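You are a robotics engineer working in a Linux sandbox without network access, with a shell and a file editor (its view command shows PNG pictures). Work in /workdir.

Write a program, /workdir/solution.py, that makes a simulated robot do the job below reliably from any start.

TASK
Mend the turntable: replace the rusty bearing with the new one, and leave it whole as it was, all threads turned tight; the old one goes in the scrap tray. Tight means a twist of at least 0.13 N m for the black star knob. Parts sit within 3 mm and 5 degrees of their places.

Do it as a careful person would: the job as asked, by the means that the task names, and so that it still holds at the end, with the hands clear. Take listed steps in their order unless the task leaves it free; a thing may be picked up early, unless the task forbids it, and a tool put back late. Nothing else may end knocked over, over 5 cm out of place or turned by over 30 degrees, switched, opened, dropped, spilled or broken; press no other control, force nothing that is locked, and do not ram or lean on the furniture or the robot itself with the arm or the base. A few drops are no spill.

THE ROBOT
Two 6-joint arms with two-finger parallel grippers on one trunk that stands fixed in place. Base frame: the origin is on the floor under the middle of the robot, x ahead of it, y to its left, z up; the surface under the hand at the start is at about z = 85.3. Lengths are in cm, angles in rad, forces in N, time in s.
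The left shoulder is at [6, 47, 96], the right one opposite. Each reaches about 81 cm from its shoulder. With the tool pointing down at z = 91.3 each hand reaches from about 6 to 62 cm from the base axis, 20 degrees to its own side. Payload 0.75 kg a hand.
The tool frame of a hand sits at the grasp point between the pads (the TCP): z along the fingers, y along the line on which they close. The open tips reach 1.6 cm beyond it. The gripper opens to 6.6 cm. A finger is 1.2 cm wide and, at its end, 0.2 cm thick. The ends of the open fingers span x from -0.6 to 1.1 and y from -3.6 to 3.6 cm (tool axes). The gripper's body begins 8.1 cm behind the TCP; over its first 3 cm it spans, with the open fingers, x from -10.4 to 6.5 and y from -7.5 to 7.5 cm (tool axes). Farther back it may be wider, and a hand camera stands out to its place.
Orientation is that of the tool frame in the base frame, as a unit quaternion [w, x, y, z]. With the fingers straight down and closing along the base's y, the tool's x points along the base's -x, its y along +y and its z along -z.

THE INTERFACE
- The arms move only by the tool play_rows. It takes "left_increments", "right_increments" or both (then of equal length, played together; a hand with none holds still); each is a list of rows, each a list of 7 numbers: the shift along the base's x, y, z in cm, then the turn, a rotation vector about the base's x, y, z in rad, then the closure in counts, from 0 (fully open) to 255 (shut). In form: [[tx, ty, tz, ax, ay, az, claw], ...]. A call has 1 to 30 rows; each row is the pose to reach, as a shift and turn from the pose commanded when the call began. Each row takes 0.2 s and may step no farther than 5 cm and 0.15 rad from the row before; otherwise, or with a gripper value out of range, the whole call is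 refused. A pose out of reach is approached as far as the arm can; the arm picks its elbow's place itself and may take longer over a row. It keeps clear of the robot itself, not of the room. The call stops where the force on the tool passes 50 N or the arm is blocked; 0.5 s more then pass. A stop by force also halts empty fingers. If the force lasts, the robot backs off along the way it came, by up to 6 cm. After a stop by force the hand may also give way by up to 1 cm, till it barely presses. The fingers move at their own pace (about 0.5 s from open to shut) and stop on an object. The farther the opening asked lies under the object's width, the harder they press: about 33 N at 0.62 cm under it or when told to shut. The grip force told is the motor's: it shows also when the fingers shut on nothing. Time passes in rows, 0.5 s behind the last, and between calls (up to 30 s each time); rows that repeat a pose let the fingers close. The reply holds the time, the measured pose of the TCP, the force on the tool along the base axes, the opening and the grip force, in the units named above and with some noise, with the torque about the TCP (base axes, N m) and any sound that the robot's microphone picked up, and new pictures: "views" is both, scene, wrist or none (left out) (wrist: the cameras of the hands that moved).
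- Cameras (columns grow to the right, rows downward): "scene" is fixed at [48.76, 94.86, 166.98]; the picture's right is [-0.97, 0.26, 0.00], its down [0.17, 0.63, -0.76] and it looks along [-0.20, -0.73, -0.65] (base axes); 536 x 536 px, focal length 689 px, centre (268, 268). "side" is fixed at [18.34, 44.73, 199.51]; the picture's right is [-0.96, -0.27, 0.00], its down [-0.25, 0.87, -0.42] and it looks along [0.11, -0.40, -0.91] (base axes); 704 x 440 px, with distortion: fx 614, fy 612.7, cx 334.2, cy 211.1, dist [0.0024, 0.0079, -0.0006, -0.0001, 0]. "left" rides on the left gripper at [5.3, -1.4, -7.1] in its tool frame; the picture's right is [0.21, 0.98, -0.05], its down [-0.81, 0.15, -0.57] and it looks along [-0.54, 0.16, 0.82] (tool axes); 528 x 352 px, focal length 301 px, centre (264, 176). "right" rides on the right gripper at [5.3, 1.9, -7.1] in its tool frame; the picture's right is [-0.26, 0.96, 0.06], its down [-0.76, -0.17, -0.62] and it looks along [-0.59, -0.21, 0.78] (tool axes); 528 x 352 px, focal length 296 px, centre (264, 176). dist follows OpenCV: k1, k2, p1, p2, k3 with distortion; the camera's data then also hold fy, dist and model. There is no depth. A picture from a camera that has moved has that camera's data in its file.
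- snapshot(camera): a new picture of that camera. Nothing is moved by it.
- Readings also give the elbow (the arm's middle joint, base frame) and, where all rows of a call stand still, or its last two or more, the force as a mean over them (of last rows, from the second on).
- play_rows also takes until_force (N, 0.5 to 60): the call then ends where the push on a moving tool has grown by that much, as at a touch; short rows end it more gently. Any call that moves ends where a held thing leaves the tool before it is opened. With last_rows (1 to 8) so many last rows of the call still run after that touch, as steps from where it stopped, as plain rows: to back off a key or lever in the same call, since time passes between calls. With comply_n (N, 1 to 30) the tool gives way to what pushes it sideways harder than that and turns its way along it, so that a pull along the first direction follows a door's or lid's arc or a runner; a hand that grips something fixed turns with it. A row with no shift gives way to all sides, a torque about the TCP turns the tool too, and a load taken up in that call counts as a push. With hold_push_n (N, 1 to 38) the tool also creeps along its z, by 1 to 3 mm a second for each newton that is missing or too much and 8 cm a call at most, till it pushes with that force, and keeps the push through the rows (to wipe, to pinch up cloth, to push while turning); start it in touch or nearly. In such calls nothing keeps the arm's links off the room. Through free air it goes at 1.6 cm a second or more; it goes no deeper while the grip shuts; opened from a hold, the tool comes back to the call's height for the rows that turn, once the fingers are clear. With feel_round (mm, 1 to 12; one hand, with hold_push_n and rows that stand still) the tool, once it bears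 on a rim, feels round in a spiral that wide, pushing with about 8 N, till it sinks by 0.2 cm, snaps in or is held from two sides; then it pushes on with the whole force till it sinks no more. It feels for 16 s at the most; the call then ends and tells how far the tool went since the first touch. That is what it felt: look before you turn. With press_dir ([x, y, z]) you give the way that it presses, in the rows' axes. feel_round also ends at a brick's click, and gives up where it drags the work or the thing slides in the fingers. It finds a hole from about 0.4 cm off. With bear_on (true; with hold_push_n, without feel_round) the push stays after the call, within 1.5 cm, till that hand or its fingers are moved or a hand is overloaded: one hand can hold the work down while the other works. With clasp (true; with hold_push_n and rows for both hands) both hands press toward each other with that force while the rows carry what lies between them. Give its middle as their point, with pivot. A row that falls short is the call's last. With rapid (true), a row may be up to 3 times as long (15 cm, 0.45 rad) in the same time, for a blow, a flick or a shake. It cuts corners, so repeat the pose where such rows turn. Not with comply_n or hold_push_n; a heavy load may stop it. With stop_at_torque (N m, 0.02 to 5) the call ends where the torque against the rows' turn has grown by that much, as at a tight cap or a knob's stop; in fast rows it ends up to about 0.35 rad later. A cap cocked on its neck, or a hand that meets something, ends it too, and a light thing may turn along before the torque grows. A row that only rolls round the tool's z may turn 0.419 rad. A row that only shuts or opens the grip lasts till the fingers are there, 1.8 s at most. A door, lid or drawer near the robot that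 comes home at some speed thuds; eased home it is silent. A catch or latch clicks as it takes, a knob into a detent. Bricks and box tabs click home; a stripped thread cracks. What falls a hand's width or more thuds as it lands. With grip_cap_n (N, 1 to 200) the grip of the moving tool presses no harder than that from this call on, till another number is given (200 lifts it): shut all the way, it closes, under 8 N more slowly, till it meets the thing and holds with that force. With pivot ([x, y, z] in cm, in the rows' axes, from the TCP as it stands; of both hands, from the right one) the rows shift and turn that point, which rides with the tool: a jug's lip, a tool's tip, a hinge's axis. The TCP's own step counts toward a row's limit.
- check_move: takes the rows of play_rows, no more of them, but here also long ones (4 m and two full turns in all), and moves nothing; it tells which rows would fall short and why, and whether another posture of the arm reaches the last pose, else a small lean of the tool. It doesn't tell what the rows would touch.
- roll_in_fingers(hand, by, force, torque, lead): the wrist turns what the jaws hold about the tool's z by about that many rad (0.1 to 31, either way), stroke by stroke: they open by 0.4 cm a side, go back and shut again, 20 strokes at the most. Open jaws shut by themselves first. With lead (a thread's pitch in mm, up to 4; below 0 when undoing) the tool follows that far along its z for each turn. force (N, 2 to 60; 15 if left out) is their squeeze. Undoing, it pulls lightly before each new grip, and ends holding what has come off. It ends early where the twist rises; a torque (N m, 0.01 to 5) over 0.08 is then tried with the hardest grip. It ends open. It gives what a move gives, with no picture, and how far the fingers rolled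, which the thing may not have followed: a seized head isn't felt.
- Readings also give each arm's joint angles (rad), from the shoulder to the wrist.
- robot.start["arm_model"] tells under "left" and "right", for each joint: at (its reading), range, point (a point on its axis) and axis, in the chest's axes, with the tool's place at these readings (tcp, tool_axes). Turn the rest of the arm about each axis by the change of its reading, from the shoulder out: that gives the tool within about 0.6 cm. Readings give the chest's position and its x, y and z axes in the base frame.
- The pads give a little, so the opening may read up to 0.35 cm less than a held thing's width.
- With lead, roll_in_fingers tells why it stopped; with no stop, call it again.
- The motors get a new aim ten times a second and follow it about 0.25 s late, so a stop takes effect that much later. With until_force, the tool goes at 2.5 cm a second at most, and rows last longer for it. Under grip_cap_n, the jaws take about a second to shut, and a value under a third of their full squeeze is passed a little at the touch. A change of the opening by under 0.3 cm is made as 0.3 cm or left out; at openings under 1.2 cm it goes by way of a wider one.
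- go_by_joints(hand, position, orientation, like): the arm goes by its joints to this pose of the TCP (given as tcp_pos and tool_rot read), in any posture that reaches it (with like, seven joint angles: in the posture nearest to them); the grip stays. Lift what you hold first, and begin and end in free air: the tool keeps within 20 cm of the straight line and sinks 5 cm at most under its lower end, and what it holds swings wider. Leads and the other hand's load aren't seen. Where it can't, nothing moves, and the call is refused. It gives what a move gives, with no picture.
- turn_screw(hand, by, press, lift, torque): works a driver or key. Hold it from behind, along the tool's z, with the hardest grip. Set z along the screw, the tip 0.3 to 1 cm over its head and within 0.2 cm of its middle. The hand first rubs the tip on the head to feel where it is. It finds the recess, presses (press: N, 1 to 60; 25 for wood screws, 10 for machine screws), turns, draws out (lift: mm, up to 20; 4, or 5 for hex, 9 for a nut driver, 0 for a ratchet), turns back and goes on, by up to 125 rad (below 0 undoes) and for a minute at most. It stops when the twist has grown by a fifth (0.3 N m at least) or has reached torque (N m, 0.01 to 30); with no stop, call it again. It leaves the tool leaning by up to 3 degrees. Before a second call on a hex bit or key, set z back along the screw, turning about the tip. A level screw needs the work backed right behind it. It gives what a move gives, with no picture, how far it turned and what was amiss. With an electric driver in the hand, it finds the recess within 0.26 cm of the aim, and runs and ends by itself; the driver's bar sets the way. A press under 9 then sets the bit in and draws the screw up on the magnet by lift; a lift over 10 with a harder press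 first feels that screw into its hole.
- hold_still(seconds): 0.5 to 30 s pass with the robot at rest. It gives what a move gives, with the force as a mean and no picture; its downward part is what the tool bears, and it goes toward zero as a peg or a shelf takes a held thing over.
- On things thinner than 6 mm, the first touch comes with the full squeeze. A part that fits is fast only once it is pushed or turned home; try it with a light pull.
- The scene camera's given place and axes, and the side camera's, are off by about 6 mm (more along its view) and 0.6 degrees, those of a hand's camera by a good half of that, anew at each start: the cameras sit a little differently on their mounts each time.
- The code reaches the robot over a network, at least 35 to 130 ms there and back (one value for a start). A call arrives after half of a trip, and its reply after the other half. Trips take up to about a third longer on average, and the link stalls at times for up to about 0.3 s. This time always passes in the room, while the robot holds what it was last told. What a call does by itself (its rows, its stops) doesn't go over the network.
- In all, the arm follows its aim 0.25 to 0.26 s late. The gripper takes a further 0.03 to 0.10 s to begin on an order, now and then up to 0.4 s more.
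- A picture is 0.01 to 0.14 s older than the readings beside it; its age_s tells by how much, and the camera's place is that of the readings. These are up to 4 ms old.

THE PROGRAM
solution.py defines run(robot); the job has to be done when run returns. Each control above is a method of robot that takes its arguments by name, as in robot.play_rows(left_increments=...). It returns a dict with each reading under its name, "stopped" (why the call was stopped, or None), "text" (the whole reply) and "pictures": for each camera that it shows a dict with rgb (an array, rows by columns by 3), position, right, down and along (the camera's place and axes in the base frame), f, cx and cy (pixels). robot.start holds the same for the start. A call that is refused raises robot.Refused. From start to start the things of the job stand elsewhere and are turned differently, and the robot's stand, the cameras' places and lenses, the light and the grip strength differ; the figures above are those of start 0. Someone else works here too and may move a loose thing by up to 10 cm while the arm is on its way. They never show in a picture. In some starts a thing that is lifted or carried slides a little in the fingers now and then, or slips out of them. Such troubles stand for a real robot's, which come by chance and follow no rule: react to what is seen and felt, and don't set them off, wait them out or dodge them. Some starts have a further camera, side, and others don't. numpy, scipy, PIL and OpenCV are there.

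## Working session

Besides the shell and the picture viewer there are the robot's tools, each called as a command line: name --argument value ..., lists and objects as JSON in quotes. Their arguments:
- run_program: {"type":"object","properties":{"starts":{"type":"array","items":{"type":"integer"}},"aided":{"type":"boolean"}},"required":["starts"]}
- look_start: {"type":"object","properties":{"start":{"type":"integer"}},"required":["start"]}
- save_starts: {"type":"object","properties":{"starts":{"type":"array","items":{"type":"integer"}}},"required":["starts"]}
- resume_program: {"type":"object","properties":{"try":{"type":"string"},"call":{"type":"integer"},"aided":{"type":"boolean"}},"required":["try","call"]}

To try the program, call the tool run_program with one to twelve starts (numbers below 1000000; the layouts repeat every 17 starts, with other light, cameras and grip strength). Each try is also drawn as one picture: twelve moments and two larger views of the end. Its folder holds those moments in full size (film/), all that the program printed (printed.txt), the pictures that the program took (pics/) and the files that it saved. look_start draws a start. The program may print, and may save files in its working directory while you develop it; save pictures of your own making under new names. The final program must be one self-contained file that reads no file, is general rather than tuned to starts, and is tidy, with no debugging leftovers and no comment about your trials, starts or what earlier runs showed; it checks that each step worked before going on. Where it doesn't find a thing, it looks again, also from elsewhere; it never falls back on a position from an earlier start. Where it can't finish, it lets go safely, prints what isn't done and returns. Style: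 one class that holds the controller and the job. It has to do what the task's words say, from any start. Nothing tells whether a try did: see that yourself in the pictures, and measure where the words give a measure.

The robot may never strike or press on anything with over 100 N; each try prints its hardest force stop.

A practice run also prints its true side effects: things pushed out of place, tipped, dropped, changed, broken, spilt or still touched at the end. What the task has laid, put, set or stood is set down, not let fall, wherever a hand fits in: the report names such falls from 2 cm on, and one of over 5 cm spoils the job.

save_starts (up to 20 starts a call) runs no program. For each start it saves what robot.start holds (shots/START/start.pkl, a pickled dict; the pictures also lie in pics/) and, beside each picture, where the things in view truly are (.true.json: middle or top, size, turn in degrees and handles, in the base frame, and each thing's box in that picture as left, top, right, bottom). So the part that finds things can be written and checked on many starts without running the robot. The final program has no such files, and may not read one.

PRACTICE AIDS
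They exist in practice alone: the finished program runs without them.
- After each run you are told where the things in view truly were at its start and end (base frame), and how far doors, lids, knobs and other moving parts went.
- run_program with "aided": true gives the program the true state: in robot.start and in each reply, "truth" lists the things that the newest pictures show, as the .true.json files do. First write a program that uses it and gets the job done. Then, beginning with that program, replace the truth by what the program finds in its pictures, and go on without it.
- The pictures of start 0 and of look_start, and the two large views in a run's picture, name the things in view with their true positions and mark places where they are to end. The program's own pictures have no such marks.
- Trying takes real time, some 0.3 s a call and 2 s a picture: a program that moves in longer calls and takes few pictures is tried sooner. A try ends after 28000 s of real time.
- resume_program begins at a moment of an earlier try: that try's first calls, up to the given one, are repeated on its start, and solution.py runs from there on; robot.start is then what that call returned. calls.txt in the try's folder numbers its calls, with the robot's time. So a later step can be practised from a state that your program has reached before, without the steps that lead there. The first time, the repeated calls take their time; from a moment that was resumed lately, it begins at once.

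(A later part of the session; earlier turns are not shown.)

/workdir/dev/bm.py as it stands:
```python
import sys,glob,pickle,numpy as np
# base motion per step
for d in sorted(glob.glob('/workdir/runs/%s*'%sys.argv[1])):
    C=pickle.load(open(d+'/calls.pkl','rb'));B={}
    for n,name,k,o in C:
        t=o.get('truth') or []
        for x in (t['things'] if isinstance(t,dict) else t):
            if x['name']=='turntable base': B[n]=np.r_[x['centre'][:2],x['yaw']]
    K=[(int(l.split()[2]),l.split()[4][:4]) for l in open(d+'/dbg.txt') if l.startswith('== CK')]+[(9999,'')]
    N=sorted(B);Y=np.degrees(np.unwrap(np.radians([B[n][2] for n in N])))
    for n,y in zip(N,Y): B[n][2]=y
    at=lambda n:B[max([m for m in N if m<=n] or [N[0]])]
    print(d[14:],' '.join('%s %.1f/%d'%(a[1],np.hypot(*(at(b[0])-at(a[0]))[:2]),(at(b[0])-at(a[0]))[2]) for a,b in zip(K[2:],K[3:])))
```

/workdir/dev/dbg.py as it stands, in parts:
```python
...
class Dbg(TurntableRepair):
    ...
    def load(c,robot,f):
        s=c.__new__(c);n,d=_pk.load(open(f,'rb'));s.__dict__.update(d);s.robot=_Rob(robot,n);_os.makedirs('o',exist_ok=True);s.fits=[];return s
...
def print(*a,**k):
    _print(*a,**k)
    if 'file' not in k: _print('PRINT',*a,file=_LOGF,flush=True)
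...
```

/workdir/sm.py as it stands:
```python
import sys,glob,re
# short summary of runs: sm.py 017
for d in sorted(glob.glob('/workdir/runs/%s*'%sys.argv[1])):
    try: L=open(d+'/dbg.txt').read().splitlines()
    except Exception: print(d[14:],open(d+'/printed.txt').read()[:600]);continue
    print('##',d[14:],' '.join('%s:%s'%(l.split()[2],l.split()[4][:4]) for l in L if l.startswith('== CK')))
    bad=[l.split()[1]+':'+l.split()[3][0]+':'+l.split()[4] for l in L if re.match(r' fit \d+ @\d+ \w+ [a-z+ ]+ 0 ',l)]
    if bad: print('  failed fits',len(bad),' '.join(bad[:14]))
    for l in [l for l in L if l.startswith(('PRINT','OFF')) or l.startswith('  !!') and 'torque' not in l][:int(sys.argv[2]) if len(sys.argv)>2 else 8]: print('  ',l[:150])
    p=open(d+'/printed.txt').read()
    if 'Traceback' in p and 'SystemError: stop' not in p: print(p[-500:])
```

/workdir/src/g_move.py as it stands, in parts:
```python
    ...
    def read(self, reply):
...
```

```bash
cd /workdir; python3 sm.py 023 6; python3 dev/bm.py 023; grep -h ' there' runs/023*/dbg.txt
```

```text
## 023_start23 0:base 15:new 31:knob 108:coll 123:cone 144:disc 163:copp 183:rust 278:new 331:copp 361:disc 391:cone 422:coll 447:knob
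  failed fits 2 43:l:stack 48:l:stack
   OFF33 left [-0.07  0.2   0.78] [ 0.71  0.44  1.02  0.24  1.6  -1.  ]
   OFF44 right [0.16 0.08 0.72] [ 0.98  0.57  1.59  0.6   0.22 -0.68]
   OFF455 left [0.04 0.01 0.85] [ 0.85  0.45  1.04 -0.12  1.59  1.14]
   OFF513 right [ 0.14 -0.2   0.77] [ 0.97  0.58  1.56  0.62  0.24 -0.7 ]
   OFF554 right [ 1.29 -0.06  2.64] [ 0.95  0.34  1.73  0.59  0.25 -0.66]
   OFF555 right [ 0.37 -0.32  1.52] [ 1.04  0.03  1.88 -0.04  0.49  0.08]
## 023_start24 0:base 15:new 31:knob 140:coll 158:cone 178:disc 201:copp 226:rust 313:new 380:copp 412:disc 444:cone 477:coll 504:knob
  failed fits 1 23:s:new
   OFF33 left [-0.13  0.12  0.95] [ 0.63  0.5   0.92  0.18  1.61 -1.02]
   OFF297 right [-0.16  0.06 -0.75] [ 1.06  0.79  0.96  0.01  1.22 -0.08]
   OFF594 right [0.09 0.1  0.73] [ 0.87  0.76  1.22  0.63  0.5  -0.91]
   OFF632 right [1.32 0.42 3.38] [ 0.83  0.51  1.42  0.71  0.49 -0.94]
   OFF633 right [1.25 0.18 3.71] [ 0.99  0.18  1.62 -0.01  0.58 -0.01]
   PRINT The turntable is mended and the rusty bearing is in the scrap tray.
## 023_start25 0:base 15:new 31:knob 131:coll 149:cone 168:disc 191:copp 211:rust 288:new 366:copp 414:disc 450:cone 477:coll 500:knob
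  failed fits 1 81:l:new
   OFF44 right [ 0.06 -0.2   0.74] [ 0.84  0.68  1.4   0.7   0.4  -0.97]
   OFF224 right [ 0.1  -0.2   0.72] [ 0.84  0.68  1.4   0.71  0.4  -0.97]
     !! 301 play_rows stopped in row 5 (left hand): the held thing left the tool; the commanded pose is now the measured one ['stopped in row 5 (left han
   PRINT Trying again, as the new bearing has slipped out of the fingers.
   OFF391 left [-0.08  0.09 -0.71] [ 0.76  0.37  1.37 -0.01  0.87  0.  ]
   OFF396 left [-0.08  0.03 -0.81] [ 0.76  0.38  1.37 -0.02  0.87  0.01]
## 023_start26 0:base 15:new 39:knob 134:coll 153:cone 171:disc 193:copp 215:rust 318:new 379:copp 413:disc 447:cone 473:coll 500:knob
  failed fits 8 23:s:new 24:r:new 26:s:new 27:r:new 86:r:rusty 87:r:rusty 88:r:rusty 105:r:new
   OFF41 left [-0.14 -0.09  0.68] [ 0.73  0.36  1.2   0.27  1.15 -0.41]
   OFF49 right [0.18 0.23 0.8 ] [ 0.87  0.53  1.67  0.83  0.28 -0.96]
   OFF225 right [0.17 0.05 0.8 ] [ 0.87  0.52  1.69  0.9   0.26 -1.03]
   PRINT Trying again, as the rusty bearing is not where it was.
   OFF286 left [-0.04  0.09  0.8 ] [ 1.09  0.65  0.85  0.09  1.55 -0.02]
   OFF394 left [-0.08  0.03 -0.9 ] [ 0.8   0.35  1.34  0.08  0.97 -0.01]
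## 023_start28 0:base 15:new 31:knob 137:coll 153:cone 170:disc 189:copp 210:rust 278:new 328:copp 358:disc 387:cone 415:coll 441:knob
  failed fits 2 23:s:new 178:l:stack
   OFF33 left [-0.14 -0.01  0.97] [ 0.68  0.53  0.96  0.3   1.38 -0.98]
   OFF41 right [0.16 0.04 0.72] [ 0.84  0.59  1.56  0.86  0.29 -1.05]
   OFF220 right [ 0.09 -0.01  0.71] [ 0.84  0.59  1.56  0.85  0.3  -1.04]
   OFF366 left [-0.14 -0.22  0.75] [ 0.82  0.42  1.14 -0.1   1.15  0.02]
   OFF396 left [-0.18 -0.13  0.72] [ 0.82  0.42  1.17 -0.1   1.13  0.02]
   OFF423 left [-0.07 -0.07  1.15] [ 0.82  0.43  1.14 -0.09  1.14  0.02]
## 023_start29 0:base 15:new 41:knob 153:coll 170:cone 190:disc 211:copp 232:rust 342:new 396:copp 425:disc 457:cone 491:coll 520:knob
  failed fits 7 22:s:new 23:s:new 24:r:new 26:s:new 27:r:new 28:s:new 30:r:new
   OFF52 right [0.07 0.18 0.68] [ 0.96  0.69  1.35  0.5   0.36 -0.65]
   PRINT Trying again, as the rusty bearing has slid in the fingers.
   OFF274 right [ 0.13 -0.06  0.69] [ 0.96  0.7   1.32  0.5   0.38 -0.64]
   OFF326 right [-0.09 -0.05 -0.72] [ 1.06  0.61  1.29 -0.05  1.04  0.07]
   OFF611 right [0.15 0.07 0.73] [ 0.96  0.71  1.3   0.51  0.39 -0.66]
   OFF641 right [1.2  0.06 3.35] [ 0.93  0.46  1.49  0.57  0.39 -0.69]
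## 023_start30 0:base 15:new 39:knob 155:coll 171:cone 190:disc 212:copp 234:rust 330:new 381:copp 412:disc 452:cone 478:coll 515:knob
  failed fits 7 22:s:new 23:s:new 24:r:new 28:s:new 154:l:collar 155:l:collar 156:l:collar
   OFF21 left [0.32 0.06 5.17] [ 0.6   0.45  1.04  0.06  1.47 -0.01]
   OFF51 right [0.21 0.02 0.72] [ 0.83  0.81  1.09  0.66  0.58 -0.83]
   OFF248 right [0.29 0.01 0.76] [ 0.83  0.81  1.09  0.66  0.57 -0.82]
     !! 293 play_rows stopped in row 8 (right hand): the held thing left the tool; the commanded pose is now the measured one ['stopped in row 8 (right h
   PRINT Trying again, as the rusty bearing has slipped out of the fingers.
   OFF301 right [-0.19 -0.13 -0.78] [0.62 0.35 1.28 0.04 1.43 0.03]
## 023_start31 0:base 15:new 31:knob 143:coll 160:cone 178:disc 196:copp 217:rust 307:new 351:copp 381:disc 408:cone 436:coll 462:knob
   OFF43 right [0.15 0.14 0.72] [ 1.02  0.71  1.3   0.42  0.35 -0.63]
   OFF228 right [ 0.17 -0.13  0.69] [ 1.01  0.7   1.32  0.42  0.34 -0.63]
   OFF472 left [-0.08 -0.11  0.76] [ 0.81  0.32  1.22 -0.18  1.49  1.13]
   OFF552 right [0.14 0.09 0.73] [ 1.    0.71  1.29  0.45  0.37 -0.68]
   OFF569 right [1.18 0.01 3.24] [ 0.97  0.46  1.5   0.5   0.35 -0.7 ]
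   OFF570 right [ 1.18 -0.05  3.26] [ 1.08  0.17  1.64 -0.06  0.53 -0.  ]
## 023_start32 0:base 15:new 31:knob 138:coll 160:cone 179:disc 200:copp 222:rust 310:new 365:copp 397:disc 427:cone 457:coll 488:knob
   OFF41 right [ 0.11 -0.05  0.72] [ 0.85  0.56  1.56  0.75  0.3  -0.98]
   OFF232 right [-0.06  0.24  0.76] [ 0.86  0.55  1.57  0.75  0.29 -0.97]
   OFF405 left [-0.01 -0.4   0.67] [ 0.79  0.39  1.17  0.03  1.14 -0.04]
   OFF558 right [0.01 0.1  0.79] [ 0.86  0.57  1.55  0.73  0.3  -0.95]
   OFF589 right [ 1.08 -0.22  2.87] [ 0.82  0.33  1.71  0.71  0.33 -0.91]
   OFF590 right [0.36 0.01 1.44] [ 0.96  0.01  1.87 -0.05  0.5   0.04]
## 023_start33 0:base 15:new 31:knob 128:coll 144:cone 162:disc 180:copp 200:rust 307:new 356:copp 384:disc 411:cone 437:coll 462:knob
   OFF41 right [0.22 0.13 0.7 ] [ 1.04  0.64  1.42  0.38  0.3  -0.47]
   OFF210 right [0.11 0.15 0.68] [ 1.04  0.64  1.42  0.38  0.31 -0.46]
   PRINT Trying again, as the scrap tray is not where it was.
   OFF553 right [ 0.12 -0.09  0.73] [ 1.03  0.65  1.41  0.39  0.31 -0.48]
   OFF588 right [ 1.21 -0.07  3.12] [ 1.02  0.4   1.59  0.4   0.32 -0.47]
   OFF589 right [ 1.06 -0.19  3.01] [ 1.09  0.13  1.69 -0.05  0.55  0.06]
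023_start23 knob 0.4/3 coll 0.0/0 cone 0.1/0 disc 0.0/0 copp 0.0/-1 rust 0.8/2 new 0.4/12 copp 0.1/0 disc 0.1/0 cone 0.0/0 coll 0.0/0 knob 0.7/-5
023_start24 knob 0.1/0 coll 0.0/0 cone 0.0/0 disc 0.2/0 copp 0.1/0 rust 0.4/3 new 0.1/-1 copp 0.0/0 disc 0.0/0 cone 0.0/0 coll 0.0/0 knob 0.2/0
023_start25 knob 0.0/1 coll 0.0/0 cone 0.0/0 disc 0.1/0 copp 0.0/0 rust 0.4/0 new 0.1/0 copp 0.4/0 disc 0.1/0 cone 0.0/0 coll 0.1/0 knob 0.2/-1
023_start26 knob 0.6/5 coll 0.1/0 cone 0.1/0 disc 0.4/0 copp 0.2/-1 rust 0.3/2 new 0.3/-16 copp 0.3/0 disc 0.1/0 cone 0.1/0 coll 0.0/0 knob 1.9/-125
023_start28 knob 0.2/0 coll 0.0/0 cone 0.0/0 disc 0.1/0 copp 0.1/0 rust 0.0/0 new 0.1/-1 copp 0.0/0 disc 0.1/0 cone 0.0/0 coll 0.0/0 knob 1.4/-52
023_start29 knob 0.1/1 coll 0.0/0 cone 0.0/0 disc 0.0/0 copp 0.0/0 rust 0.5/4 new 0.0/-2 copp 0.0/0 disc 0.0/0 cone 0.0/0 coll 0.0/0 knob 0.2/0
023_start30 knob 0.2/0 coll 0.0/0 cone 0.0/0 disc 0.0/0 copp 0.1/0 rust 0.1/0 new 0.0/0 copp 0.0/0 disc 0.0/0 cone 0.0/0 coll 0.0/0 knob 0.3/0
023_start31 knob 0.3/3 coll 0.0/0 cone 0.0/0 disc 0.0/0 copp 0.1/0 rust 0.4/2 new 0.1/-1 copp 0.1/0 disc 0.1/0 cone 0.1/0 coll 0.1/0 knob 0.4/0
023_start32 knob 0.3/0 coll 0.0/0 cone 0.1/0 disc 0.1/0 copp 0.1/0 rust 0.3/1 new 0.0/0 copp 0.0/0 disc 0.0/0 cone 0.0/0 coll 0.0/0 knob 0.4/-2
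023_start33 knob 0.1/1 coll 0.0/0 cone 0.1/0 disc 0.1/0 copp 0.0/0 rust 0.0/-1 new 0.1/0 copp 0.1/0 disc 0.0/0 cone 0.0/0 coll 0.0/0 knob 0.1/0
 there True -0.003 0.849
 there True -0.001 0.848
 there True -0.0 0.984
 there True -0.001 0.86
 there True -0.001 0.453
 there True -0.004 0.867
 there True -0.011 0.84
 there True -0.001 0.577
 there True -0.053 0.922
 there False -0.155 0.631
 there True -0.143 0.645
```

```bash
cd /workdir; for s in 26 28; do echo "#### $s"; awk '/== CK.*screw_on/{f=1} f' runs/023_start$s/dbg.txt | grep -v ' fit.*stack' | cut -c1-170 | tail -42; done
```

```text
#### 26
T584 knob z 12.49 L 0.2 1 [ 0.14  0.13 -0.06] [-4.  1.] 97.9 0 [44.1  5.8 84.7] -106.0 tw 0.18 lag -0.016 w 3.54 74.0
T588 knob z 12.46 L 0.2 1 [ 0.1   0.19 -0.07] [ 0. -2.] 97.9 0 [44.1  5.8 84.7] -106.0 tw 0.00 lag -0.005 w 3.54 14.0
T593 knob z 12.42 L 0.2 1 [ 0.04  0.25 -0.09] [-3. -1.] 97.8 0 [44.1  5.8 84.7] -106.0 tw 0.11 lag -0.012 w 3.54 -46.0
 fit 198 @595 left knob 0.927 [44.57  6.   97.9 ] d [ 0.02 -0.01  0.01] tilt 0.0 T [44.1  5.8 97.8] 0 age 0
T598 knob z 12.41 L 0.2 1 [ 0.02  0.1  -0.08] [ 2. -3.] 97.8 0 [44.1  5.8 84.7] -106.0 tw 0.03 lag -0.005 w 3.54 -107.0
T602 knob z 12.36 L 0.2 1 [ 0.06  0.06 -0.12] [ 4. -2.] 97.8 0 [44.1  5.8 84.7] -106.0 tw -0.02 lag -0.009 w 3.54 -166.0
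T606 knob z 12.39 L 0.2 1 [ 0.03  0.05 -0.06] [ 1. -1.] 97.8 0 [44.1  5.8 84.7] -106.0 tw -0.02 lag -0.000 w 3.54 133.0
 fit 200 @608 left knob 0.893 [44.57  6.06 97.84] d [0.01 0.   0.01] tilt 0.0 T [44.1  5.8 97.8] 0 age 0
T611 knob z 12.37 L 0.2 1 [ 0.    0.05 -0.07] [-2.  2.] 97.8 0 [44.1  5.9 84.7] -106.0 tw 0.13 lag -0.015 w 3.54 73.0
  !! 615 play_rows stopped in row 24 (left hand): the torque grew by the amount asked; the commanded pose is now the measured one ['stopped in row 24 (left hand): the tor
T615 knob z 12.34 L 0.2 1 [ 0.15  0.12 -0.07] [4. 2.] 97.7 0 [44.2  5.8 84.7] -108.0 tw -0.07 lag -0.074 w 3.54 17.0
T617 knob z 12.33 L 0.2 1 [-0.    0.15 -0.01] [4. 2.] 97.7 0 [44.2  6.  84.7] -109.0 tw 0.26 lag -0.045 w 3.54 16.0
T618 knob z 12.37 L 0.2 1 [0.05 0.26 0.04] [4. 2.] 97.7 0 [44.3  6.  84.7] -110.0 tw 0.27 lag -0.043 w 3.54 14.0
T619 knob z 12.35 L 0.2 1 [ 0.16  0.35 -0.02] [ 5. -1.] 97.7 0 [44.4  6.  84.7] -112.0 tw 0.29 lag -0.043 w 3.54 12.0
  !! 624 play_rows stopped in row 3 (left hand): the torque grew by the amount asked; the commanded pose is now the measured one ['stopped in row 3 (left hand): the torqu
T624 knob z 12.42 L 0.2 1 [-0.2   0.22  0.03] [-1. -1.] 97.7 0 [44.5  6.1 84.7] -115.0 tw -0.08 lag -1.024 w 3.54 11.0
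T626 knob z 12.40 L 0.2 1 [ 0.07  0.3  -0.01] [-1.  2.] 97.7 0 [44.7  6.1 84.7] -116.0 tw 0.05 lag -0.018 w 3.54 8.0
T627 knob z 12.40 L 0.2 1 [0.09 0.44 0.  ] [-1.  1.] 97.7 0 [44.8  6.2 84.7] -119.0 tw 0.04 lag -0.020 w 3.54 6.0
T628 knob z 12.40 L 0.2 1 [0.14 0.55 0.  ] [-3.  2.] 97.7 0 [44.9  6.2 84.7] -121.0 tw 0.17 lag -0.028 w 3.54 3.0
  !! 629 play_rows stopped in row 14 (left hand): the torque grew by the amount asked; the commanded pose is now the measured one ['stopped in row 14 (left hand): the tor
T629 knob z 12.36 L 0.2 1 [ 0.37  0.97 -0.02] [-3.  7.] 97.7 0 [45.3  6.1 84.7] -152.0 tw -0.17 lag -0.350 w 3.54 -27.0
T631 knob z 12.35 L 0.2 1 [ 0.25  0.89 -0.01] [-1.  6.] 97.7 0 [45.2  6.2 84.7] -153.0 tw 0.15 lag -0.045 w 3.54 -29.0
T632 knob z 12.35 L 0.2 1 [ 0.26  0.86 -0.  ] [2. 5.] 97.7 0 [45.2  6.2 84.7] -155.0 tw 0.16 lag -0.046 w 3.54 -30.0
T633 knob z 12.35 L 0.2 1 [0.27 0.86 0.  ] [1. 5.] 97.7 0 [45.2  6.1 84.7] -155.0 tw 0.37 lag -0.058 w 3.54 -31.0
T634 knob z 12.34 L 0.2 1 [ 0.25  0.4  -0.01] [5. 6.] 97.7 0 [44.8  5.8 84.7] -169.0 tw 0.32 lag -0.055 w 3.54 -44.0
T636 knob z 12.35 L 0.2 1 [ 0.14  0.35 -0.  ] [4. 4.] 97.7 0 [44.6  5.8 84.7] -171.0 tw 0.29 lag -0.048 w 3.54 -46.0
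T637 knob z 12.36 L 0.2 1 [0.24 0.35 0.01] [7. 3.] 97.7 0 [44.7  5.7 84.7] -172.0 tw 0.35 lag -0.048 w 3.54 -47.0
T638 knob z 12.35 L 0.2 1 [ 0.28  0.35 -0.01] [7. 3.] 97.7 0 [44.7  5.7 84.7] -173.0 tw 0.32 lag -0.051 w 3.54 -48.0
 fit 202 @640 left knob 0.951 [45.01  5.92 97.8 ] d [-0.01 -0.    0.02] tilt 0.0 T [44.7  5.7 97.7] 0 age 0
  !! 645 play_rows stopped in row 3 (left hand): the torque grew by the amount asked; the commanded pose is now the measured one ['stopped in row 3 (left hand): the torqu
T645 knob z 12.42 L 0.2 1 [ 0.14 -0.01  0.04] [1. 0.] 97.7 0 [44.7  5.6 84.7] -175.0 tw -0.11 lag -1.008 w 3.54 -49.0
T647 knob z 12.40 L 0.2 1 [-0.04 -0.06 -0.02] [2. 3.] 97.7 0 [44.6  5.7 84.7] -177.0 tw 0.08 lag -0.017 w 3.54 -52.0
T648 knob z 12.43 L 0.2 1 [ 0.   -0.14  0.03] [-3.  4.] 97.7 0 [44.6  5.6 84.7] -180.0 tw 0.07 lag -0.016 w 3.54 -55.0
T649 knob z 12.40 L 0.2 1 [ 0.06 -0.2  -0.03] [-2.  5.] 97.7 0 [44.6  5.5 84.7] 178.0 tw 0.17 lag -0.022 w 3.54 -58.0
T650 knob z 12.37 L 0.2 1 [ 0.15 -0.45 -0.01] [ 6. 11.] 97.7 0 [44.4  5.3 84.7] 132.0 tw 0.56 lag -0.056 w 3.54 -103.0
T652 knob z 12.32 L 0.2 1 [-0.09 -0.16 -0.04] [ 7. 10.] 97.7 0 [44.4  5.6 84.7] 129.0 tw 0.42 lag -0.037 w 3.54 -106.0
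OFF654 right [0.97 0.   2.61] [ 0.82  0.28  1.83  0.82  0.33 -0.94]
OFF655 right [ 0.7  -0.25  1.32] [ 0.94 -0.02  1.94 -0.04  0.52  0.08]
 fit 205 @659 left knob 0.776 [46.05  6.24 97.76] d [ 0.03  0.02 -0.01] tilt 0.0 T [45.7  6.1 97.7] 0 age 0
 fit 206 @659 right knob 0.715 [46.04  6.24 97.76] d [-0.  0. -0.] tilt 0.0 T [45.7  6.1 97.7] 0 age 0
PRINT The turntable is mended and the rusty bearing is in the scrap tray.
OFF661 right [0.59 0.18 1.38] [ 0.32 -0.22  1.71 -0.05  1.41  0.1 ]
#### 28
T459 knob z 13.07 L 0.0 1 [-0.   -0.02 -0.5 ] [ 2. -6.] 97.8 0 [45.8  7.3 84.5] -86.0 tw -0.02 lag 0.004 w 3.44 -165.0
T460 knob z 13.06 L 0.0 1 [-0.01 -0.02 -0.01] [-0. -5.] 97.8 0 [45.8  7.3 84.5] -86.0 tw 0.08 lag -0.002 w 3.44 -164.0
 fit 165 @462 left knob 0.877 [45.91  7.1  98.07] d [-0.01  0.03  0.  ] tilt 0.0 T [45.8  7.3 97.8] 0 age 0
T465 knob z 13.07 L 0.2 1 [0.04 0.01 0.05] [-2.  2.] 97.8 0 [45.8  7.2 84.5] -86.0 tw 0.07 lag -0.007 w 3.44 75.0
T469 knob z 13.03 L 0.2 1 [0.03 0.01 0.05] [-4. -0.] 97.8 0 [45.8  7.3 84.5] -86.0 tw 0.10 lag -0.009 w 3.44 -45.0
T473 knob z 13.01 L 0.2 1 [0.02 0.02 0.08] [-2. -0.] 97.7 0 [45.8  7.3 84.5] -86.0 tw 0.04 lag -0.004 w 3.44 -165.0
 fit 167 @475 left knob 0.919 [45.93  7.09 97.95] d [0.01 0.01 0.01] tilt 0.0 T [45.8  7.3 97.7] 0 age 0
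T478 knob z 12.93 L 0.2 1 [-0.02 -0.01  0.03] [-1.  1.] 97.7 0 [45.8  7.3 84.5] -86.0 tw 0.01 lag -0.002 w 3.44 75.0
T482 knob z 12.89 L 0.2 1 [0.04 0.02 0.03] [-1.  0.] 97.6 0 [45.8  7.3 84.5] -86.0 tw 0.01 lag -0.000 w 3.44 -46.0
T486 knob z 12.86 L 0.2 1 [0.04 0.05 0.05] [-5.  2.] 97.6 0 [45.8  7.2 84.5] -86.0 tw 0.09 lag -0.014 w 3.44 -165.0
 fit 169 @488 left knob 0.934 [45.95  7.08 97.82] d [ 0.01 -0.   -0.01] tilt 0.0 T [45.8  7.2 97.6] 0 age 0
T491 knob z 12.81 L 0.2 1 [-0.01 -0.02  0.04] [-2. -2.] 97.5 0 [45.8  7.3 84.5] -86.0 tw 0.06 lag 0.002 w 3.44 74.0
T495 knob z 12.78 L 0.2 1 [-0.02 -0.02  0.05] [ 0. -0.] 97.5 0 [45.8  7.3 84.5] -86.0 tw -0.01 lag 0.003 w 3.44 -46.0
T499 knob z 12.75 L 0.2 1 [-0.02 -0.01  0.06] [ 1. -1.] 97.5 0 [45.8  7.3 84.5] -86.0 tw 0.00 lag 0.006 w 3.44 -166.0
 fit 171 @501 left knob 0.902 [45.93  7.11 97.68] d [-0.01  0.01 -0.01] tilt 0.0 T [45.8  7.3 97.5] 0 age 0
T504 knob z 12.66 L 0.2 1 [ 0.02 -0.    0.03] [-1. -3.] 97.4 0 [45.8  7.3 84.5] -86.0 tw -0.00 lag 0.005 w 3.44 74.0
T508 knob z 12.62 L 0.2 1 [ 0.01 -0.    0.03] [-2. -0.] 97.4 0 [45.8  7.3 84.5] -86.0 tw -0.03 lag -0.004 w 3.44 -45.0
T512 knob z 12.61 L 0.2 1 [ 0.06 -0.01  0.06] [-4.  2.] 97.3 0 [45.8  7.3 84.5] -86.0 tw 0.06 lag -0.009 w 3.44 -165.0
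 fit 173 @514 left knob 0.918 [45.93  7.11 97.56] d [ 0. -0.  0.] tilt 0.0 T [45.8  7.3 97.3] 0 age 0
T517 knob z 12.57 L 0.2 1 [-0.   -0.02  0.06] [-2. -1.] 97.3 0 [45.8  7.3 84.5] -86.0 tw 0.01 lag -0.004 w 3.44 75.0
T521 knob z 12.52 L 0.2 1 [-0.    0.02  0.05] [-3.  1.] 97.2 0 [45.8  7.3 84.5] -86.0 tw 0.01 lag -0.002 w 3.44 -45.0
OFF526 right [0.12 0.   0.72] [ 0.84  0.58  1.57  0.85  0.3  -1.05]
 fit 175 @528 left knob 0.852 [45.96  7.16 97.48] d [-0.    0.02  0.01] tilt 0.0 T [45.8  7.3 97.2] 0 age 0
T531 knob z 12.46 L 0.2 1 [0.02 0.01 0.  ] [-0.  1.] 97.2 0 [45.8  7.3 84.5] -86.0 tw 0.06 lag -0.004 w 3.44 -105.0
T535 knob z 12.45 L 0.2 1 [ 0.05 -0.01  0.01] [1. 0.] 97.2 0 [45.8  7.3 84.5] -86.0 tw 0.17 lag -0.007 w 3.44 -165.0
T539 knob z 12.43 L 0.2 1 [ 0.02 -0.02  0.01] [ 3. -3.] 97.2 0 [45.8  7.3 84.5] -86.0 tw 0.09 lag -0.004 w 3.44 135.0
 fit 177 @541 left knob 0.846 [45.95  7.18 97.42] d [-0.01  0.01  0.  ] tilt 0.0 T [45.8  7.3 97.2] 0 age 0
T544 knob z 12.41 L 0.2 1 [0.02 0.04 0.01] [ 4. -1.] 97.2 0 [45.8  7.3 84.5] -86.0 tw 0.09 lag -0.009 w 3.44 76.0
T548 knob z 12.37 L 0.2 1 [ 0.05 -0.01 -0.  ] [5. 0.] 97.1 0 [45.8  7.3 84.5] -86.0 tw 0.07 lag -0.010 w 3.44 16.0
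  !! 552 play_rows stopped in row 3 (left hand): the torque grew by the amount asked; the commanded pose is now the measured one ['stopped in row 3 (left hand): the torqu
T552 knob z 12.39 L 0.2 1 [ 0.04 -0.06  0.03] [-1.  7.] 97.1 0 [45.8  7.3 84.5] -86.0 tw 0.06 lag -1.048 w 3.44 16.0
T554 knob z 12.39 L 0.2 1 [0.05 0.07 0.01] [-1. 10.] 97.1 0 [45.8  7.4 84.5] -88.0 tw 0.32 lag -0.033 w 3.44 14.0
T555 knob z 12.39 L 0.2 1 [0.12 0.18 0.  ] [-1. 10.] 97.1 0 [45.9  7.4 84.5] -89.0 tw 0.35 lag -0.043 w 3.44 12.0
T556 knob z 12.39 L 0.2 1 [0.09 0.27 0.  ] [-2. 12.] 97.1 0 [46.   7.5 84.5] -91.0 tw 0.36 lag -0.038 w 3.44 10.0
T557 knob z 12.38 L 0.2 1 [0.47 1.36 0.01] [13.  9.] 97.1 0 [47.   8.  84.5] -137.0 tw 1.03 lag -0.121 w 3.46 -36.0
T559 knob z 12.39 L 0.2 1 [0.27 1.32 0.  ] [5. 7.] 97.1 0 [46.9  8.1 84.5] -138.0 tw 0.44 lag -0.072 w 3.46 -37.0
OFF561 right [ 1.09 -0.11  2.67] [ 0.81  0.34  1.73  0.8   0.32 -0.96]
OFF562 right [ 0.5  -0.18  1.5 ] [ 0.95  0.04  1.88 -0.03  0.46  0.07]
 fit 180 @566 left knob 0.849 [46.95  7.85 97.36] d [0.09 0.04 0.02] tilt 0.0 T [46.9  8.1 97.1] 0 age 0
 fit 181 @566 right knob 0.846 [46.95  7.85 97.34] d [ 0.   -0.   -0.03] tilt 0.0 T [46.9  8.1 97.1] 0 age 0
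PRINT The turntable is mended and the rusty bearing is in the scrap tray.
OFF568 right [0.48 0.19 1.43] [ 0.32 -0.24  1.74 -0.02  1.33  0.06]
```

```bash
cd /workdir && cat dev/cc.py; cat > dev/tw.py <<'E'
import sys,pickle,numpy as np
np.set_printoptions(precision=2,suppress=True,linewidth=200)
C=pickle.load(open('/workdir/runs/%s/calls.pkl'%sys.argv[1],'rb'));lo,hi=map(int,sys.argv[2].split('-'))
for n,name,k,o in C:
    if lo<=n<=hi and name=='play_rows':
        T={x['name']:x for x in (o['truth']['things'] if isinstance(o.get('truth'),dict) else o.get('truth') or [])}
        b=T.get('turntable base',{});kn=T.get('black star knob',{})
        print(n,'L' if 'left_increments' in k else 'R','S' if o['stopped'] else ' ',np.array(o['left_wrist_force']),np.array(o['left_moment']),'|',np.array(o['right_wrist_force']),np.array(o['right_moment']),np.array(o['right_tcp_pos']),b.get('yaw'),kn.get('yaw'))
E
python3 dev/tw.py 023_start26 606-652; grep -c 'torque grew' runs/023*/dbg.txt
```

```text
import sys,pickle,numpy as np
C=pickle.load(open('/workdir/runs/%s/calls.pkl'%sys.argv[1],'rb'));h=sys.argv[2]
for n,name,k,o in C:
    if any(int(a.split('-')[0])<=n<=int(a.split('-')[1]) for a in sys.argv[3:]) and name=='play_rows':
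        w=[x for x in k if 'incr' in x][0];print(n,w[0],len(k[w]),np.round(k[w][-1][:3],1),o[h+'_tcp_pos'],o[h+'_wrist_force'],'STOP' if o['stopped'] else '')
606 L   [-10.7   6.8   0.3] [-0.13 -0.27  0.18] | [-3.6 -5.2 21.6] [ 0.3   0.24 -0.05] [40.96 -0.16 87.3 ] -106.0 133.0
607 L   [-8.8  6.3 -3.7] [-0.07 -0.19  0.13] | [-3.9 -5.1 20.5] [ 0.24  0.3  -0.04] [40.97 -0.16 87.3 ] -106.0 133.0
609 L   [ 8.6 -8.2  1.2] [ 0.11  0.19 -0.02] | [-3.4 -4.2 21.5] [0.28 0.25 0.01] [40.97 -0.16 87.3 ] -106.0 133.0
610 L   [ 4.6 -4.4  0. ] [-0.22 -0.06  0.01] | [-3.7 -3.9 21.6] [0.25 0.27 0.03] [40.97 -0.16 87.3 ] -106.0 133.0
611 L   [-8.7  4.5 -0.2] [ 0.14 -0.08  0.15] | [-3.2 -2.9 21.8] [0.25 0.25 0.06] [40.95 -0.14 87.3 ] -106.0 73.0
612 L   [ 1.9 -1.   2.5] [ 0.03  0.17 -0.12] | [-3.3 -2.9 22.1] [0.28 0.27 0.07] [40.96 -0.14 87.29] -106.0 73.0
613 L   [ 7.7 -6.7 -0.9] [-0.06  0.   -0.01] | [-3.7 -3.5 21.1] [0.26 0.32 0.04] [40.96 -0.14 87.3 ] -106.0 73.0
614 L   [ 6.7 -6.5 -0.5] [-0.17  0.08 -0.01] | [-2.8 -4.1 21. ] [ 0.22  0.3  -0.01] [40.96 -0.14 87.3 ] -106.0 73.0
615 L S [ 8.1 -5.5  7.3] [ 0.69  0.06 -0.24] | [-1.6  1.   1.5] [ 0.08 -0.11 -0.11] [40.9  -0.04 87.26] -108.0 17.0
616 R   [ 4.8 -1.6  4.9] [ 0.12  0.14 -0.25] | [ 1.  -0.2  6.1] [-0.1   0.06  0.19] [40.86  0.01 87.29] -108.0 17.0
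617 L   [-8.6  5.2  0. ] [ 0.35 -0.43  0.47] | [0.7 0.8 5.9] [-0.08 -0.02  0.15] [40.7   0.13 87.3 ] -109.0 16.0
618 L   [-5.9  4.1 -0.1] [ 0.39 -0.33  0.4 ] | [1.  2.  5.7] [-0.07 -0.03  0.15] [40.61  0.17 87.3 ] -110.0 14.0
619 L   [-9.   6.1 -0.2] [-0.36 -0.28  0.55] | [-0.2  0.9  6.6] [-0.02 -0.03  0.11] [40.57  0.2  87.3 ] -112.0 12.0
620 L   [ 2.9 -1.3  2.9] [ 0.08  0.17 -0.12] | [0.1 1.  6.8] [-0.06  0.02  0.14] [40.57  0.2  87.3 ] -112.0 12.0
621 L   [ 9.3 -8.5  1. ] [ 0.01  0.14 -0.02] | [0.  1.8 6.5] [-0.04  0.03  0.17] [40.57  0.21 87.3 ] -112.0 12.0
622 L   [0.1 1.  2.6] [0.1  0.01 0.01] | [0.2 0.6 6.9] [-0.01  0.    0.18] [40.57  0.21 87.3 ] -112.0 13.0
623 L   [-1.   2.6  3.6] [ 0.06  0.1  -0.05] | [-0.2 -0.4  6.8] [-0.06 -0.02  0.15] [40.59  0.19 87.3 ] -112.0 13.0
624 L S [-0.1  0.2 -1.2] [-0.08  0.18 -0.19] | [-1.7 -1.2  0.9] [ 0.06 -0.18 -0.11] [40.4   0.36 87.26] -115.0 11.0
625 R   [ 0.1  1.3 -2.3] [-0.26  0.   -0.03] | [-0.5 -0.4  6.7] [-0.13  0.02  0.17] [40.44  0.43 87.29] -114.0 11.0
626 L   [-6.3  6.6 -1.5] [ 0.25 -0.48  0.36] | [0.2 1.  6.1] [-0.07  0.02  0.17] [40.39  0.46 87.29] -116.0 8.0
627 L   [-6.1  5.1 -1.1] [ 0.2  -0.35  0.27] | [0.3 1.7 5.6] [-0.06  0.05  0.2 ] [40.22  0.61 87.29] -119.0 6.0
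628 L   [-4.2  5.2 -0.3] [ 0.39 -0.24  0.4 ] | [-0.2  1.5  5.4] [-0.03 -0.04  0.12] [40.05  0.71 87.27] -121.0 3.0
629 L S [-0.5  0.4  2.1] [ 0.02  0.07 -0.22] | [-3.1 -2.   1.6] [ 0.03 -0.22 -0.17] [37.75  2.22 87.25] -152.0 -27.0
630 R   [-0.1  2.3  2.8] [-0.03 -0.03 -0.2 ] | [-0.1 -1.1  5.9] [-0.09  0.08  0.16] [37.77  2.25 87.27] -152.0 -27.0
631 L   [-5.2  4.7 -1.3] [-0.2  -0.35  0.39] | [-0.6  0.9  5.7] [-0.04 -0.05  0.1 ] [37.56  2.43 87.26] -153.0 -29.0
632 L   [-5.6  5.4 -2.5] [-0.31 -0.42  0.45] | [-1.5  0.1  6.4] [-0.12 -0.03  0.11] [37.45  2.48 87.27] -155.0 -30.0
633 L   [-1.8  2.  -0.3] [-0.12 -0.23  0.53] | [-0.8  0.5  5.3] [-0.07  0.    0.13] [37.41  2.51 87.27] -155.0 -31.0
634 L   [-6.7  2.3 -3.3] [-0.24 -0.6   0.76] | [-1.9  3.8  5.5] [ 0.03 -0.12  0.12] [36.26  3.22 87.27] -169.0 -44.0
635 R   [-6.7  3.1 -1.6] [-0.09 -0.32  0.45] | [0.5 1.7 3.8] [-0.03 -0.05  0.15] [36.11  3.34 87.28] -169.0 -45.0
636 L   [-8.3  6.5 -3. ] [-0.28 -0.38  0.6 ] | [-0.9  2.2  4.5] [ 0.03 -0.16  0.05] [36.02  3.41 87.27] -171.0 -46.0
637 L   [-8.6  6.1 -3.8] [-0.31 -0.38  0.67] | [-0.7  3.   5.1] [ 0.06 -0.14  0.01] [36.01  3.42 87.27] -172.0 -47.0
638 L   [-9.   5.  -3.7] [-0.3  -0.44  0.68] | [-1.   1.5  4.1] [ 0.06 -0.17  0.02] [35.97  3.44 87.26] -173.0 -48.0
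639 L   [-2.9  1.6 -0.4] [ 0.04  0.18 -0.13] | [-0.9  0.6  3.4] [ 0.06 -0.09  0.04] [35.96  3.44 87.27] -173.0 -48.0
641 L   [ 8.4 -8.3  1. ] [ 0.06  0.14 -0.02] | [-0.3  1.5  5.2] [ 0.   -0.01  0.11] [35.96  3.44 87.27] -173.0 -48.0
642 L   [ 3.  -2.   1.7] [ 0.03  0.14 -0.03] | [-0.8  1.1  5.3] [ 0.03 -0.05  0.1 ] [35.96  3.44 87.27] -173.0 -48.0
643 L   [ 2.3 -1.3  2.2] [ 0.12  0.18 -0.05] | [-1.1  1.3  5.7] [ 0.   -0.02  0.14] [35.96  3.44 87.27] -173.0 -48.0
644 L   [-2.7  3.7  0.4] [-0.47 -0.21  0.  ] | [-1.3  1.9  4.2] [ 0.05 -0.04  0.1 ] [35.96  3.44 87.27] -173.0 -48.0
645 L S [ 0.8 -0.9  2.4] [-0.13  0.03 -0.16] | [-1.3 -0.6  1.5] [ 0.26 -0.27 -0.21] [35.82  3.49 87.21] -175.0 -49.0
646 R   [1.4 0.1 0.2] [-0.3  -0.04 -0.09] | [-0.9 -0.3  7.2] [-0.07  0.03  0.13] [35.81  3.56 87.24] -175.0 -49.0
647 L   [  9.5 -10.8   2.6] [ 0.59 -0.29  0.39] | [-0.3  1.1  6.9] [ 0.11 -0.1   0.15] [35.57  3.71 87.25] -177.0 -52.0
648 L   [-4.7  2.6  1.4] [ 0.62 -0.38  0.44] | [-1.2  1.6  4.4] [ 0.03 -0.15  0.11] [35.38  3.83 87.2 ] -180.0 -55.0
649 L   [-5.9  3.   0.2] [ 0.5  -0.71  0.68] | [-1.1  2.   5.5] [ 0.15 -0.25  0.14] [35.27  3.93 87.2 ] 178.0 -58.0
650 L   [-7.4  1.  -0.7] [ 0.29 -0.5   0.83] | [-2.6  2.7  4.9] [ 0.05 -0.27  0.1 ] [34.64  4.33 87.16] 132.0 -103.0
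651 R   [-7.3  2.7  0.3] [0.14 0.02 0.35] | [-1.4 -0.6  7.4] [-0.09 -0.03  0.18] [34.63  4.45 87.16] 131.0 -104.0
652 L   [-9.2  6.5  0.1] [ 0.09 -0.02  0.41] | [-1.4 -1.2  7.2] [-0.03 -0.03  0.22] [34.65  4.45 87.14] 129.0 -106.0
runs/023_start23/dbg.txt:1
runs/023_start24/dbg.txt:1
runs/023_start25/dbg.txt:1
runs/023_start26/dbg.txt:4
runs/023_start28/dbg.txt:1
runs/023_start29/dbg.txt:1
runs/023_start30/dbg.txt:1
runs/023_start31/dbg.txt:1
runs/023_start32/dbg.txt:1
runs/023_start33/dbg.txt:1
```

```bash
cd /workdir && for s in 23 24 25 29 30 31 32 33; do echo "# $s"; grep -A4 'torque grew' runs/023_start$s/dbg.txt | grep -E '^T|torque' | sed -E 's/L [0-9.-]+ 1 \[[^]]*\] \[[^]]*\]//; s/\(left hand.*//' | cut -c1-120; done
```

```text
# 23
  !! 548 play_rows stopped in row 25 
T548 knob z 12.41  97.0 0 [40.9 11.  84.7] -76.0 tw 0.02 lag -0.039 w 3.33 -43.0
T550 knob z 12.42  97.0 0 [41.  11.  84.7] -77.0 tw 0.37 lag -0.038 w 3.33 -44.0
T551 knob z 12.41  97.0 0 [41.1 11.1 84.7] -79.0 tw 0.29 lag -0.035 w 3.33 -46.0
T552 knob z 12.41  97.0 0 [41.2 11.1 84.7] -80.0 tw 0.45 lag -0.050 w 3.33 -47.0
# 24
  !! 628 play_rows stopped in row 12 
T628 knob z 12.39  97.3 0 [46.2 13.3 85. ] -93.0 tw -0.02 lag -0.601 w 3.37 -5.0
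T630 knob z 12.40  97.3 0 [46.2 13.3 85. ] -93.0 tw 0.55 lag -0.056 w 3.37 -5.0
# 25
  !! 657 play_rows stopped in row 25 
T657 knob z 12.37  96.3 0 [48.   8.6 84.3] -88.0 tw 0.03 lag -0.081 w 3.26 -38.0
T659 knob z 12.36  96.3 0 [48.   8.7 84.3] -88.0 tw 0.49 lag -0.044 w 3.26 -39.0
# 29
  !! 637 play_rows stopped in row 9 
T637 knob z 12.41  97.3 0 [43.5 13.7 85.4] -85.0 tw 0.00 lag -0.803 w 3.22 -55.0
T639 knob z 12.39  97.3 0 [43.6 13.8 85.4] -87.0 tw 0.46 lag -0.050 w 3.22 -56.0
# 30
  !! 643 play_rows stopped in row 24 
T643 knob z 12.42  98.5 0 [47.7 14.3 85.4] -93.0 tw -0.05 lag -0.037 w 3.57 -35.0
T645 knob z 12.42  98.5 0 [47.7 14.3 85.4] -93.0 tw 0.62 lag -0.062 w 3.57 -35.0
# 31
  !! 565 play_rows stopped in row 25 
T565 knob z 12.43  97.7 0 [41.7 15.5 85.6] -84.0 tw -0.12 lag -0.104 w 3.32 -34.0
T567 knob z 12.42  97.7 0 [41.7 15.5 85.6] -84.0 tw 0.49 lag -0.068 w 3.32 -35.0
# 32
  !! 584 play_rows stopped in row 18 
T584 knob z 12.41  97.6 0 [45.4  7.6 85.9] -86.0 tw 0.07 lag -0.318 w 3.16 153.0
T586 knob z 12.44  97.6 0 [45.5  7.7 85.9] -88.0 tw 0.37 lag -0.044 w 3.16 151.0
T587 knob z 12.42  97.6 0 [45.6  7.7 85.9] -89.0 tw 0.40 lag -0.044 w 3.16 150.0
# 33
  !! 584 play_rows stopped in row 5 
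T584 knob z 12.42  98.5 0 [39.1 15.  85.6] -93.0 tw -0.04 lag -0.941 w 3.50 10.0
T586 knob z 12.42  98.5 0 [39.1 15.  85.6] -93.0 tw 0.53 lag -0.058 w 3.50 10.0
```

```bash
cd /workdir && cat > dev/tw2.py <<'E'
import sys,pickle,glob,re,numpy as np
np.set_printoptions(precision=2,suppress=True,linewidth=200)
for d in sorted(glob.glob('/workdir/runs/%s*'%sys.argv[1])):
    C={n:(k,o) for n,name,k,o in pickle.load(open(d+'/calls.pkl','rb'))}
    L=open(d+'/dbg.txt').read().split('screw_on')[-1].splitlines()
    free={0.25:[],0.6:[]};seat=[];st=False
    for l in L:
        m=re.match(r'T(\d+) knob.* tw (\S+) lag (\S+)',l)
        if not m: continue
        k,o=C[int(m[1])];v=(o['left_moment'][2],float(m[2]),-float(m[3]))
        if o['stopped']: st=True;continue
        if st: seat.append(v)
        elif k.get('stop_at_torque'): free[0.6 if k['stop_at_torque']>.4 else .25].append(v)
    print(d[-7:],*['%d max %s mean %s'%(len(f),np.max(f,0),np.mean(f,0)[:2]) for f in free.values() if f],'| seat',*[np.array(s) for s in seat[:3]])
E
python3 dev/tw2.py 023
```

```text
start23 7 max [0.1  0.03 0.  ] mean [ 0.08 -0.06] 10 max [0.09 0.1  0.01] mean [ 0.06 -0.02] | seat [0.51 0.37 0.04] [0.48 0.29 0.04] [0.5  0.45 0.05]
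start24 6 max [0.12 0.02 0.01] mean [ 0.08 -0.01] 14 max [0.1  0.06 0.01] mean [ 0.07 -0.02] | seat [0.65 0.55 0.06]
start25 24 max [0.18 0.13 0.01] mean [0.14 0.02] 2 max [0.15 0.26 0.02] mean [0.15 0.16] | seat [0.69 0.49 0.04]
start26 7 max [0.2  0.18 0.02] mean [0.16 0.06] 11 max [0.18 0.18 0.01] mean [0.15 0.07] | seat [0.47 0.26 0.04] [0.4  0.27 0.04] [0.55 0.29 0.04]
start28 5 max [0.3  0.17 0.01] mean [0.18 0.1 ] 14 max [0.15 0.1  0.01] mean [0.12 0.03] | seat [0.69 0.32 0.03] [0.56 0.35 0.04] [0.68 0.36 0.04]
start29 5 max [0.1  0.05 0.01] mean [ 0.06 -0.  ] 14 max [0.1  0.09 0.01] mean [0.06 0.01] | seat [0.5  0.46 0.05]
start30 5 max [0.14 0.05 0.01] mean [0.1  0.02] 17 max [0.17 0.08 0.01] mean [ 0.12 -0.02] | seat [0.87 0.62 0.06]
start31 2 max [0.05 0.1  0.02] mean [0.05 0.03] 15 max [0.1  0.15 0.02] mean [0.06 0.07] | seat [0.45 0.49 0.07]
start32 5 max [0.17 0.17 0.03] mean [0.13 0.1 ] 11 max [0.18 0.16 0.01] mean [0.12 0.07] | seat [0.84 0.37 0.04] [0.8  0.4  0.04]
start33 6 max [0.2  0.07 0.01] mean [0.1  0.03] 15 max [0.11 0.04 0.01] mean [ 0.08 -0.03] | seat [0.58 0.53 0.06]
```

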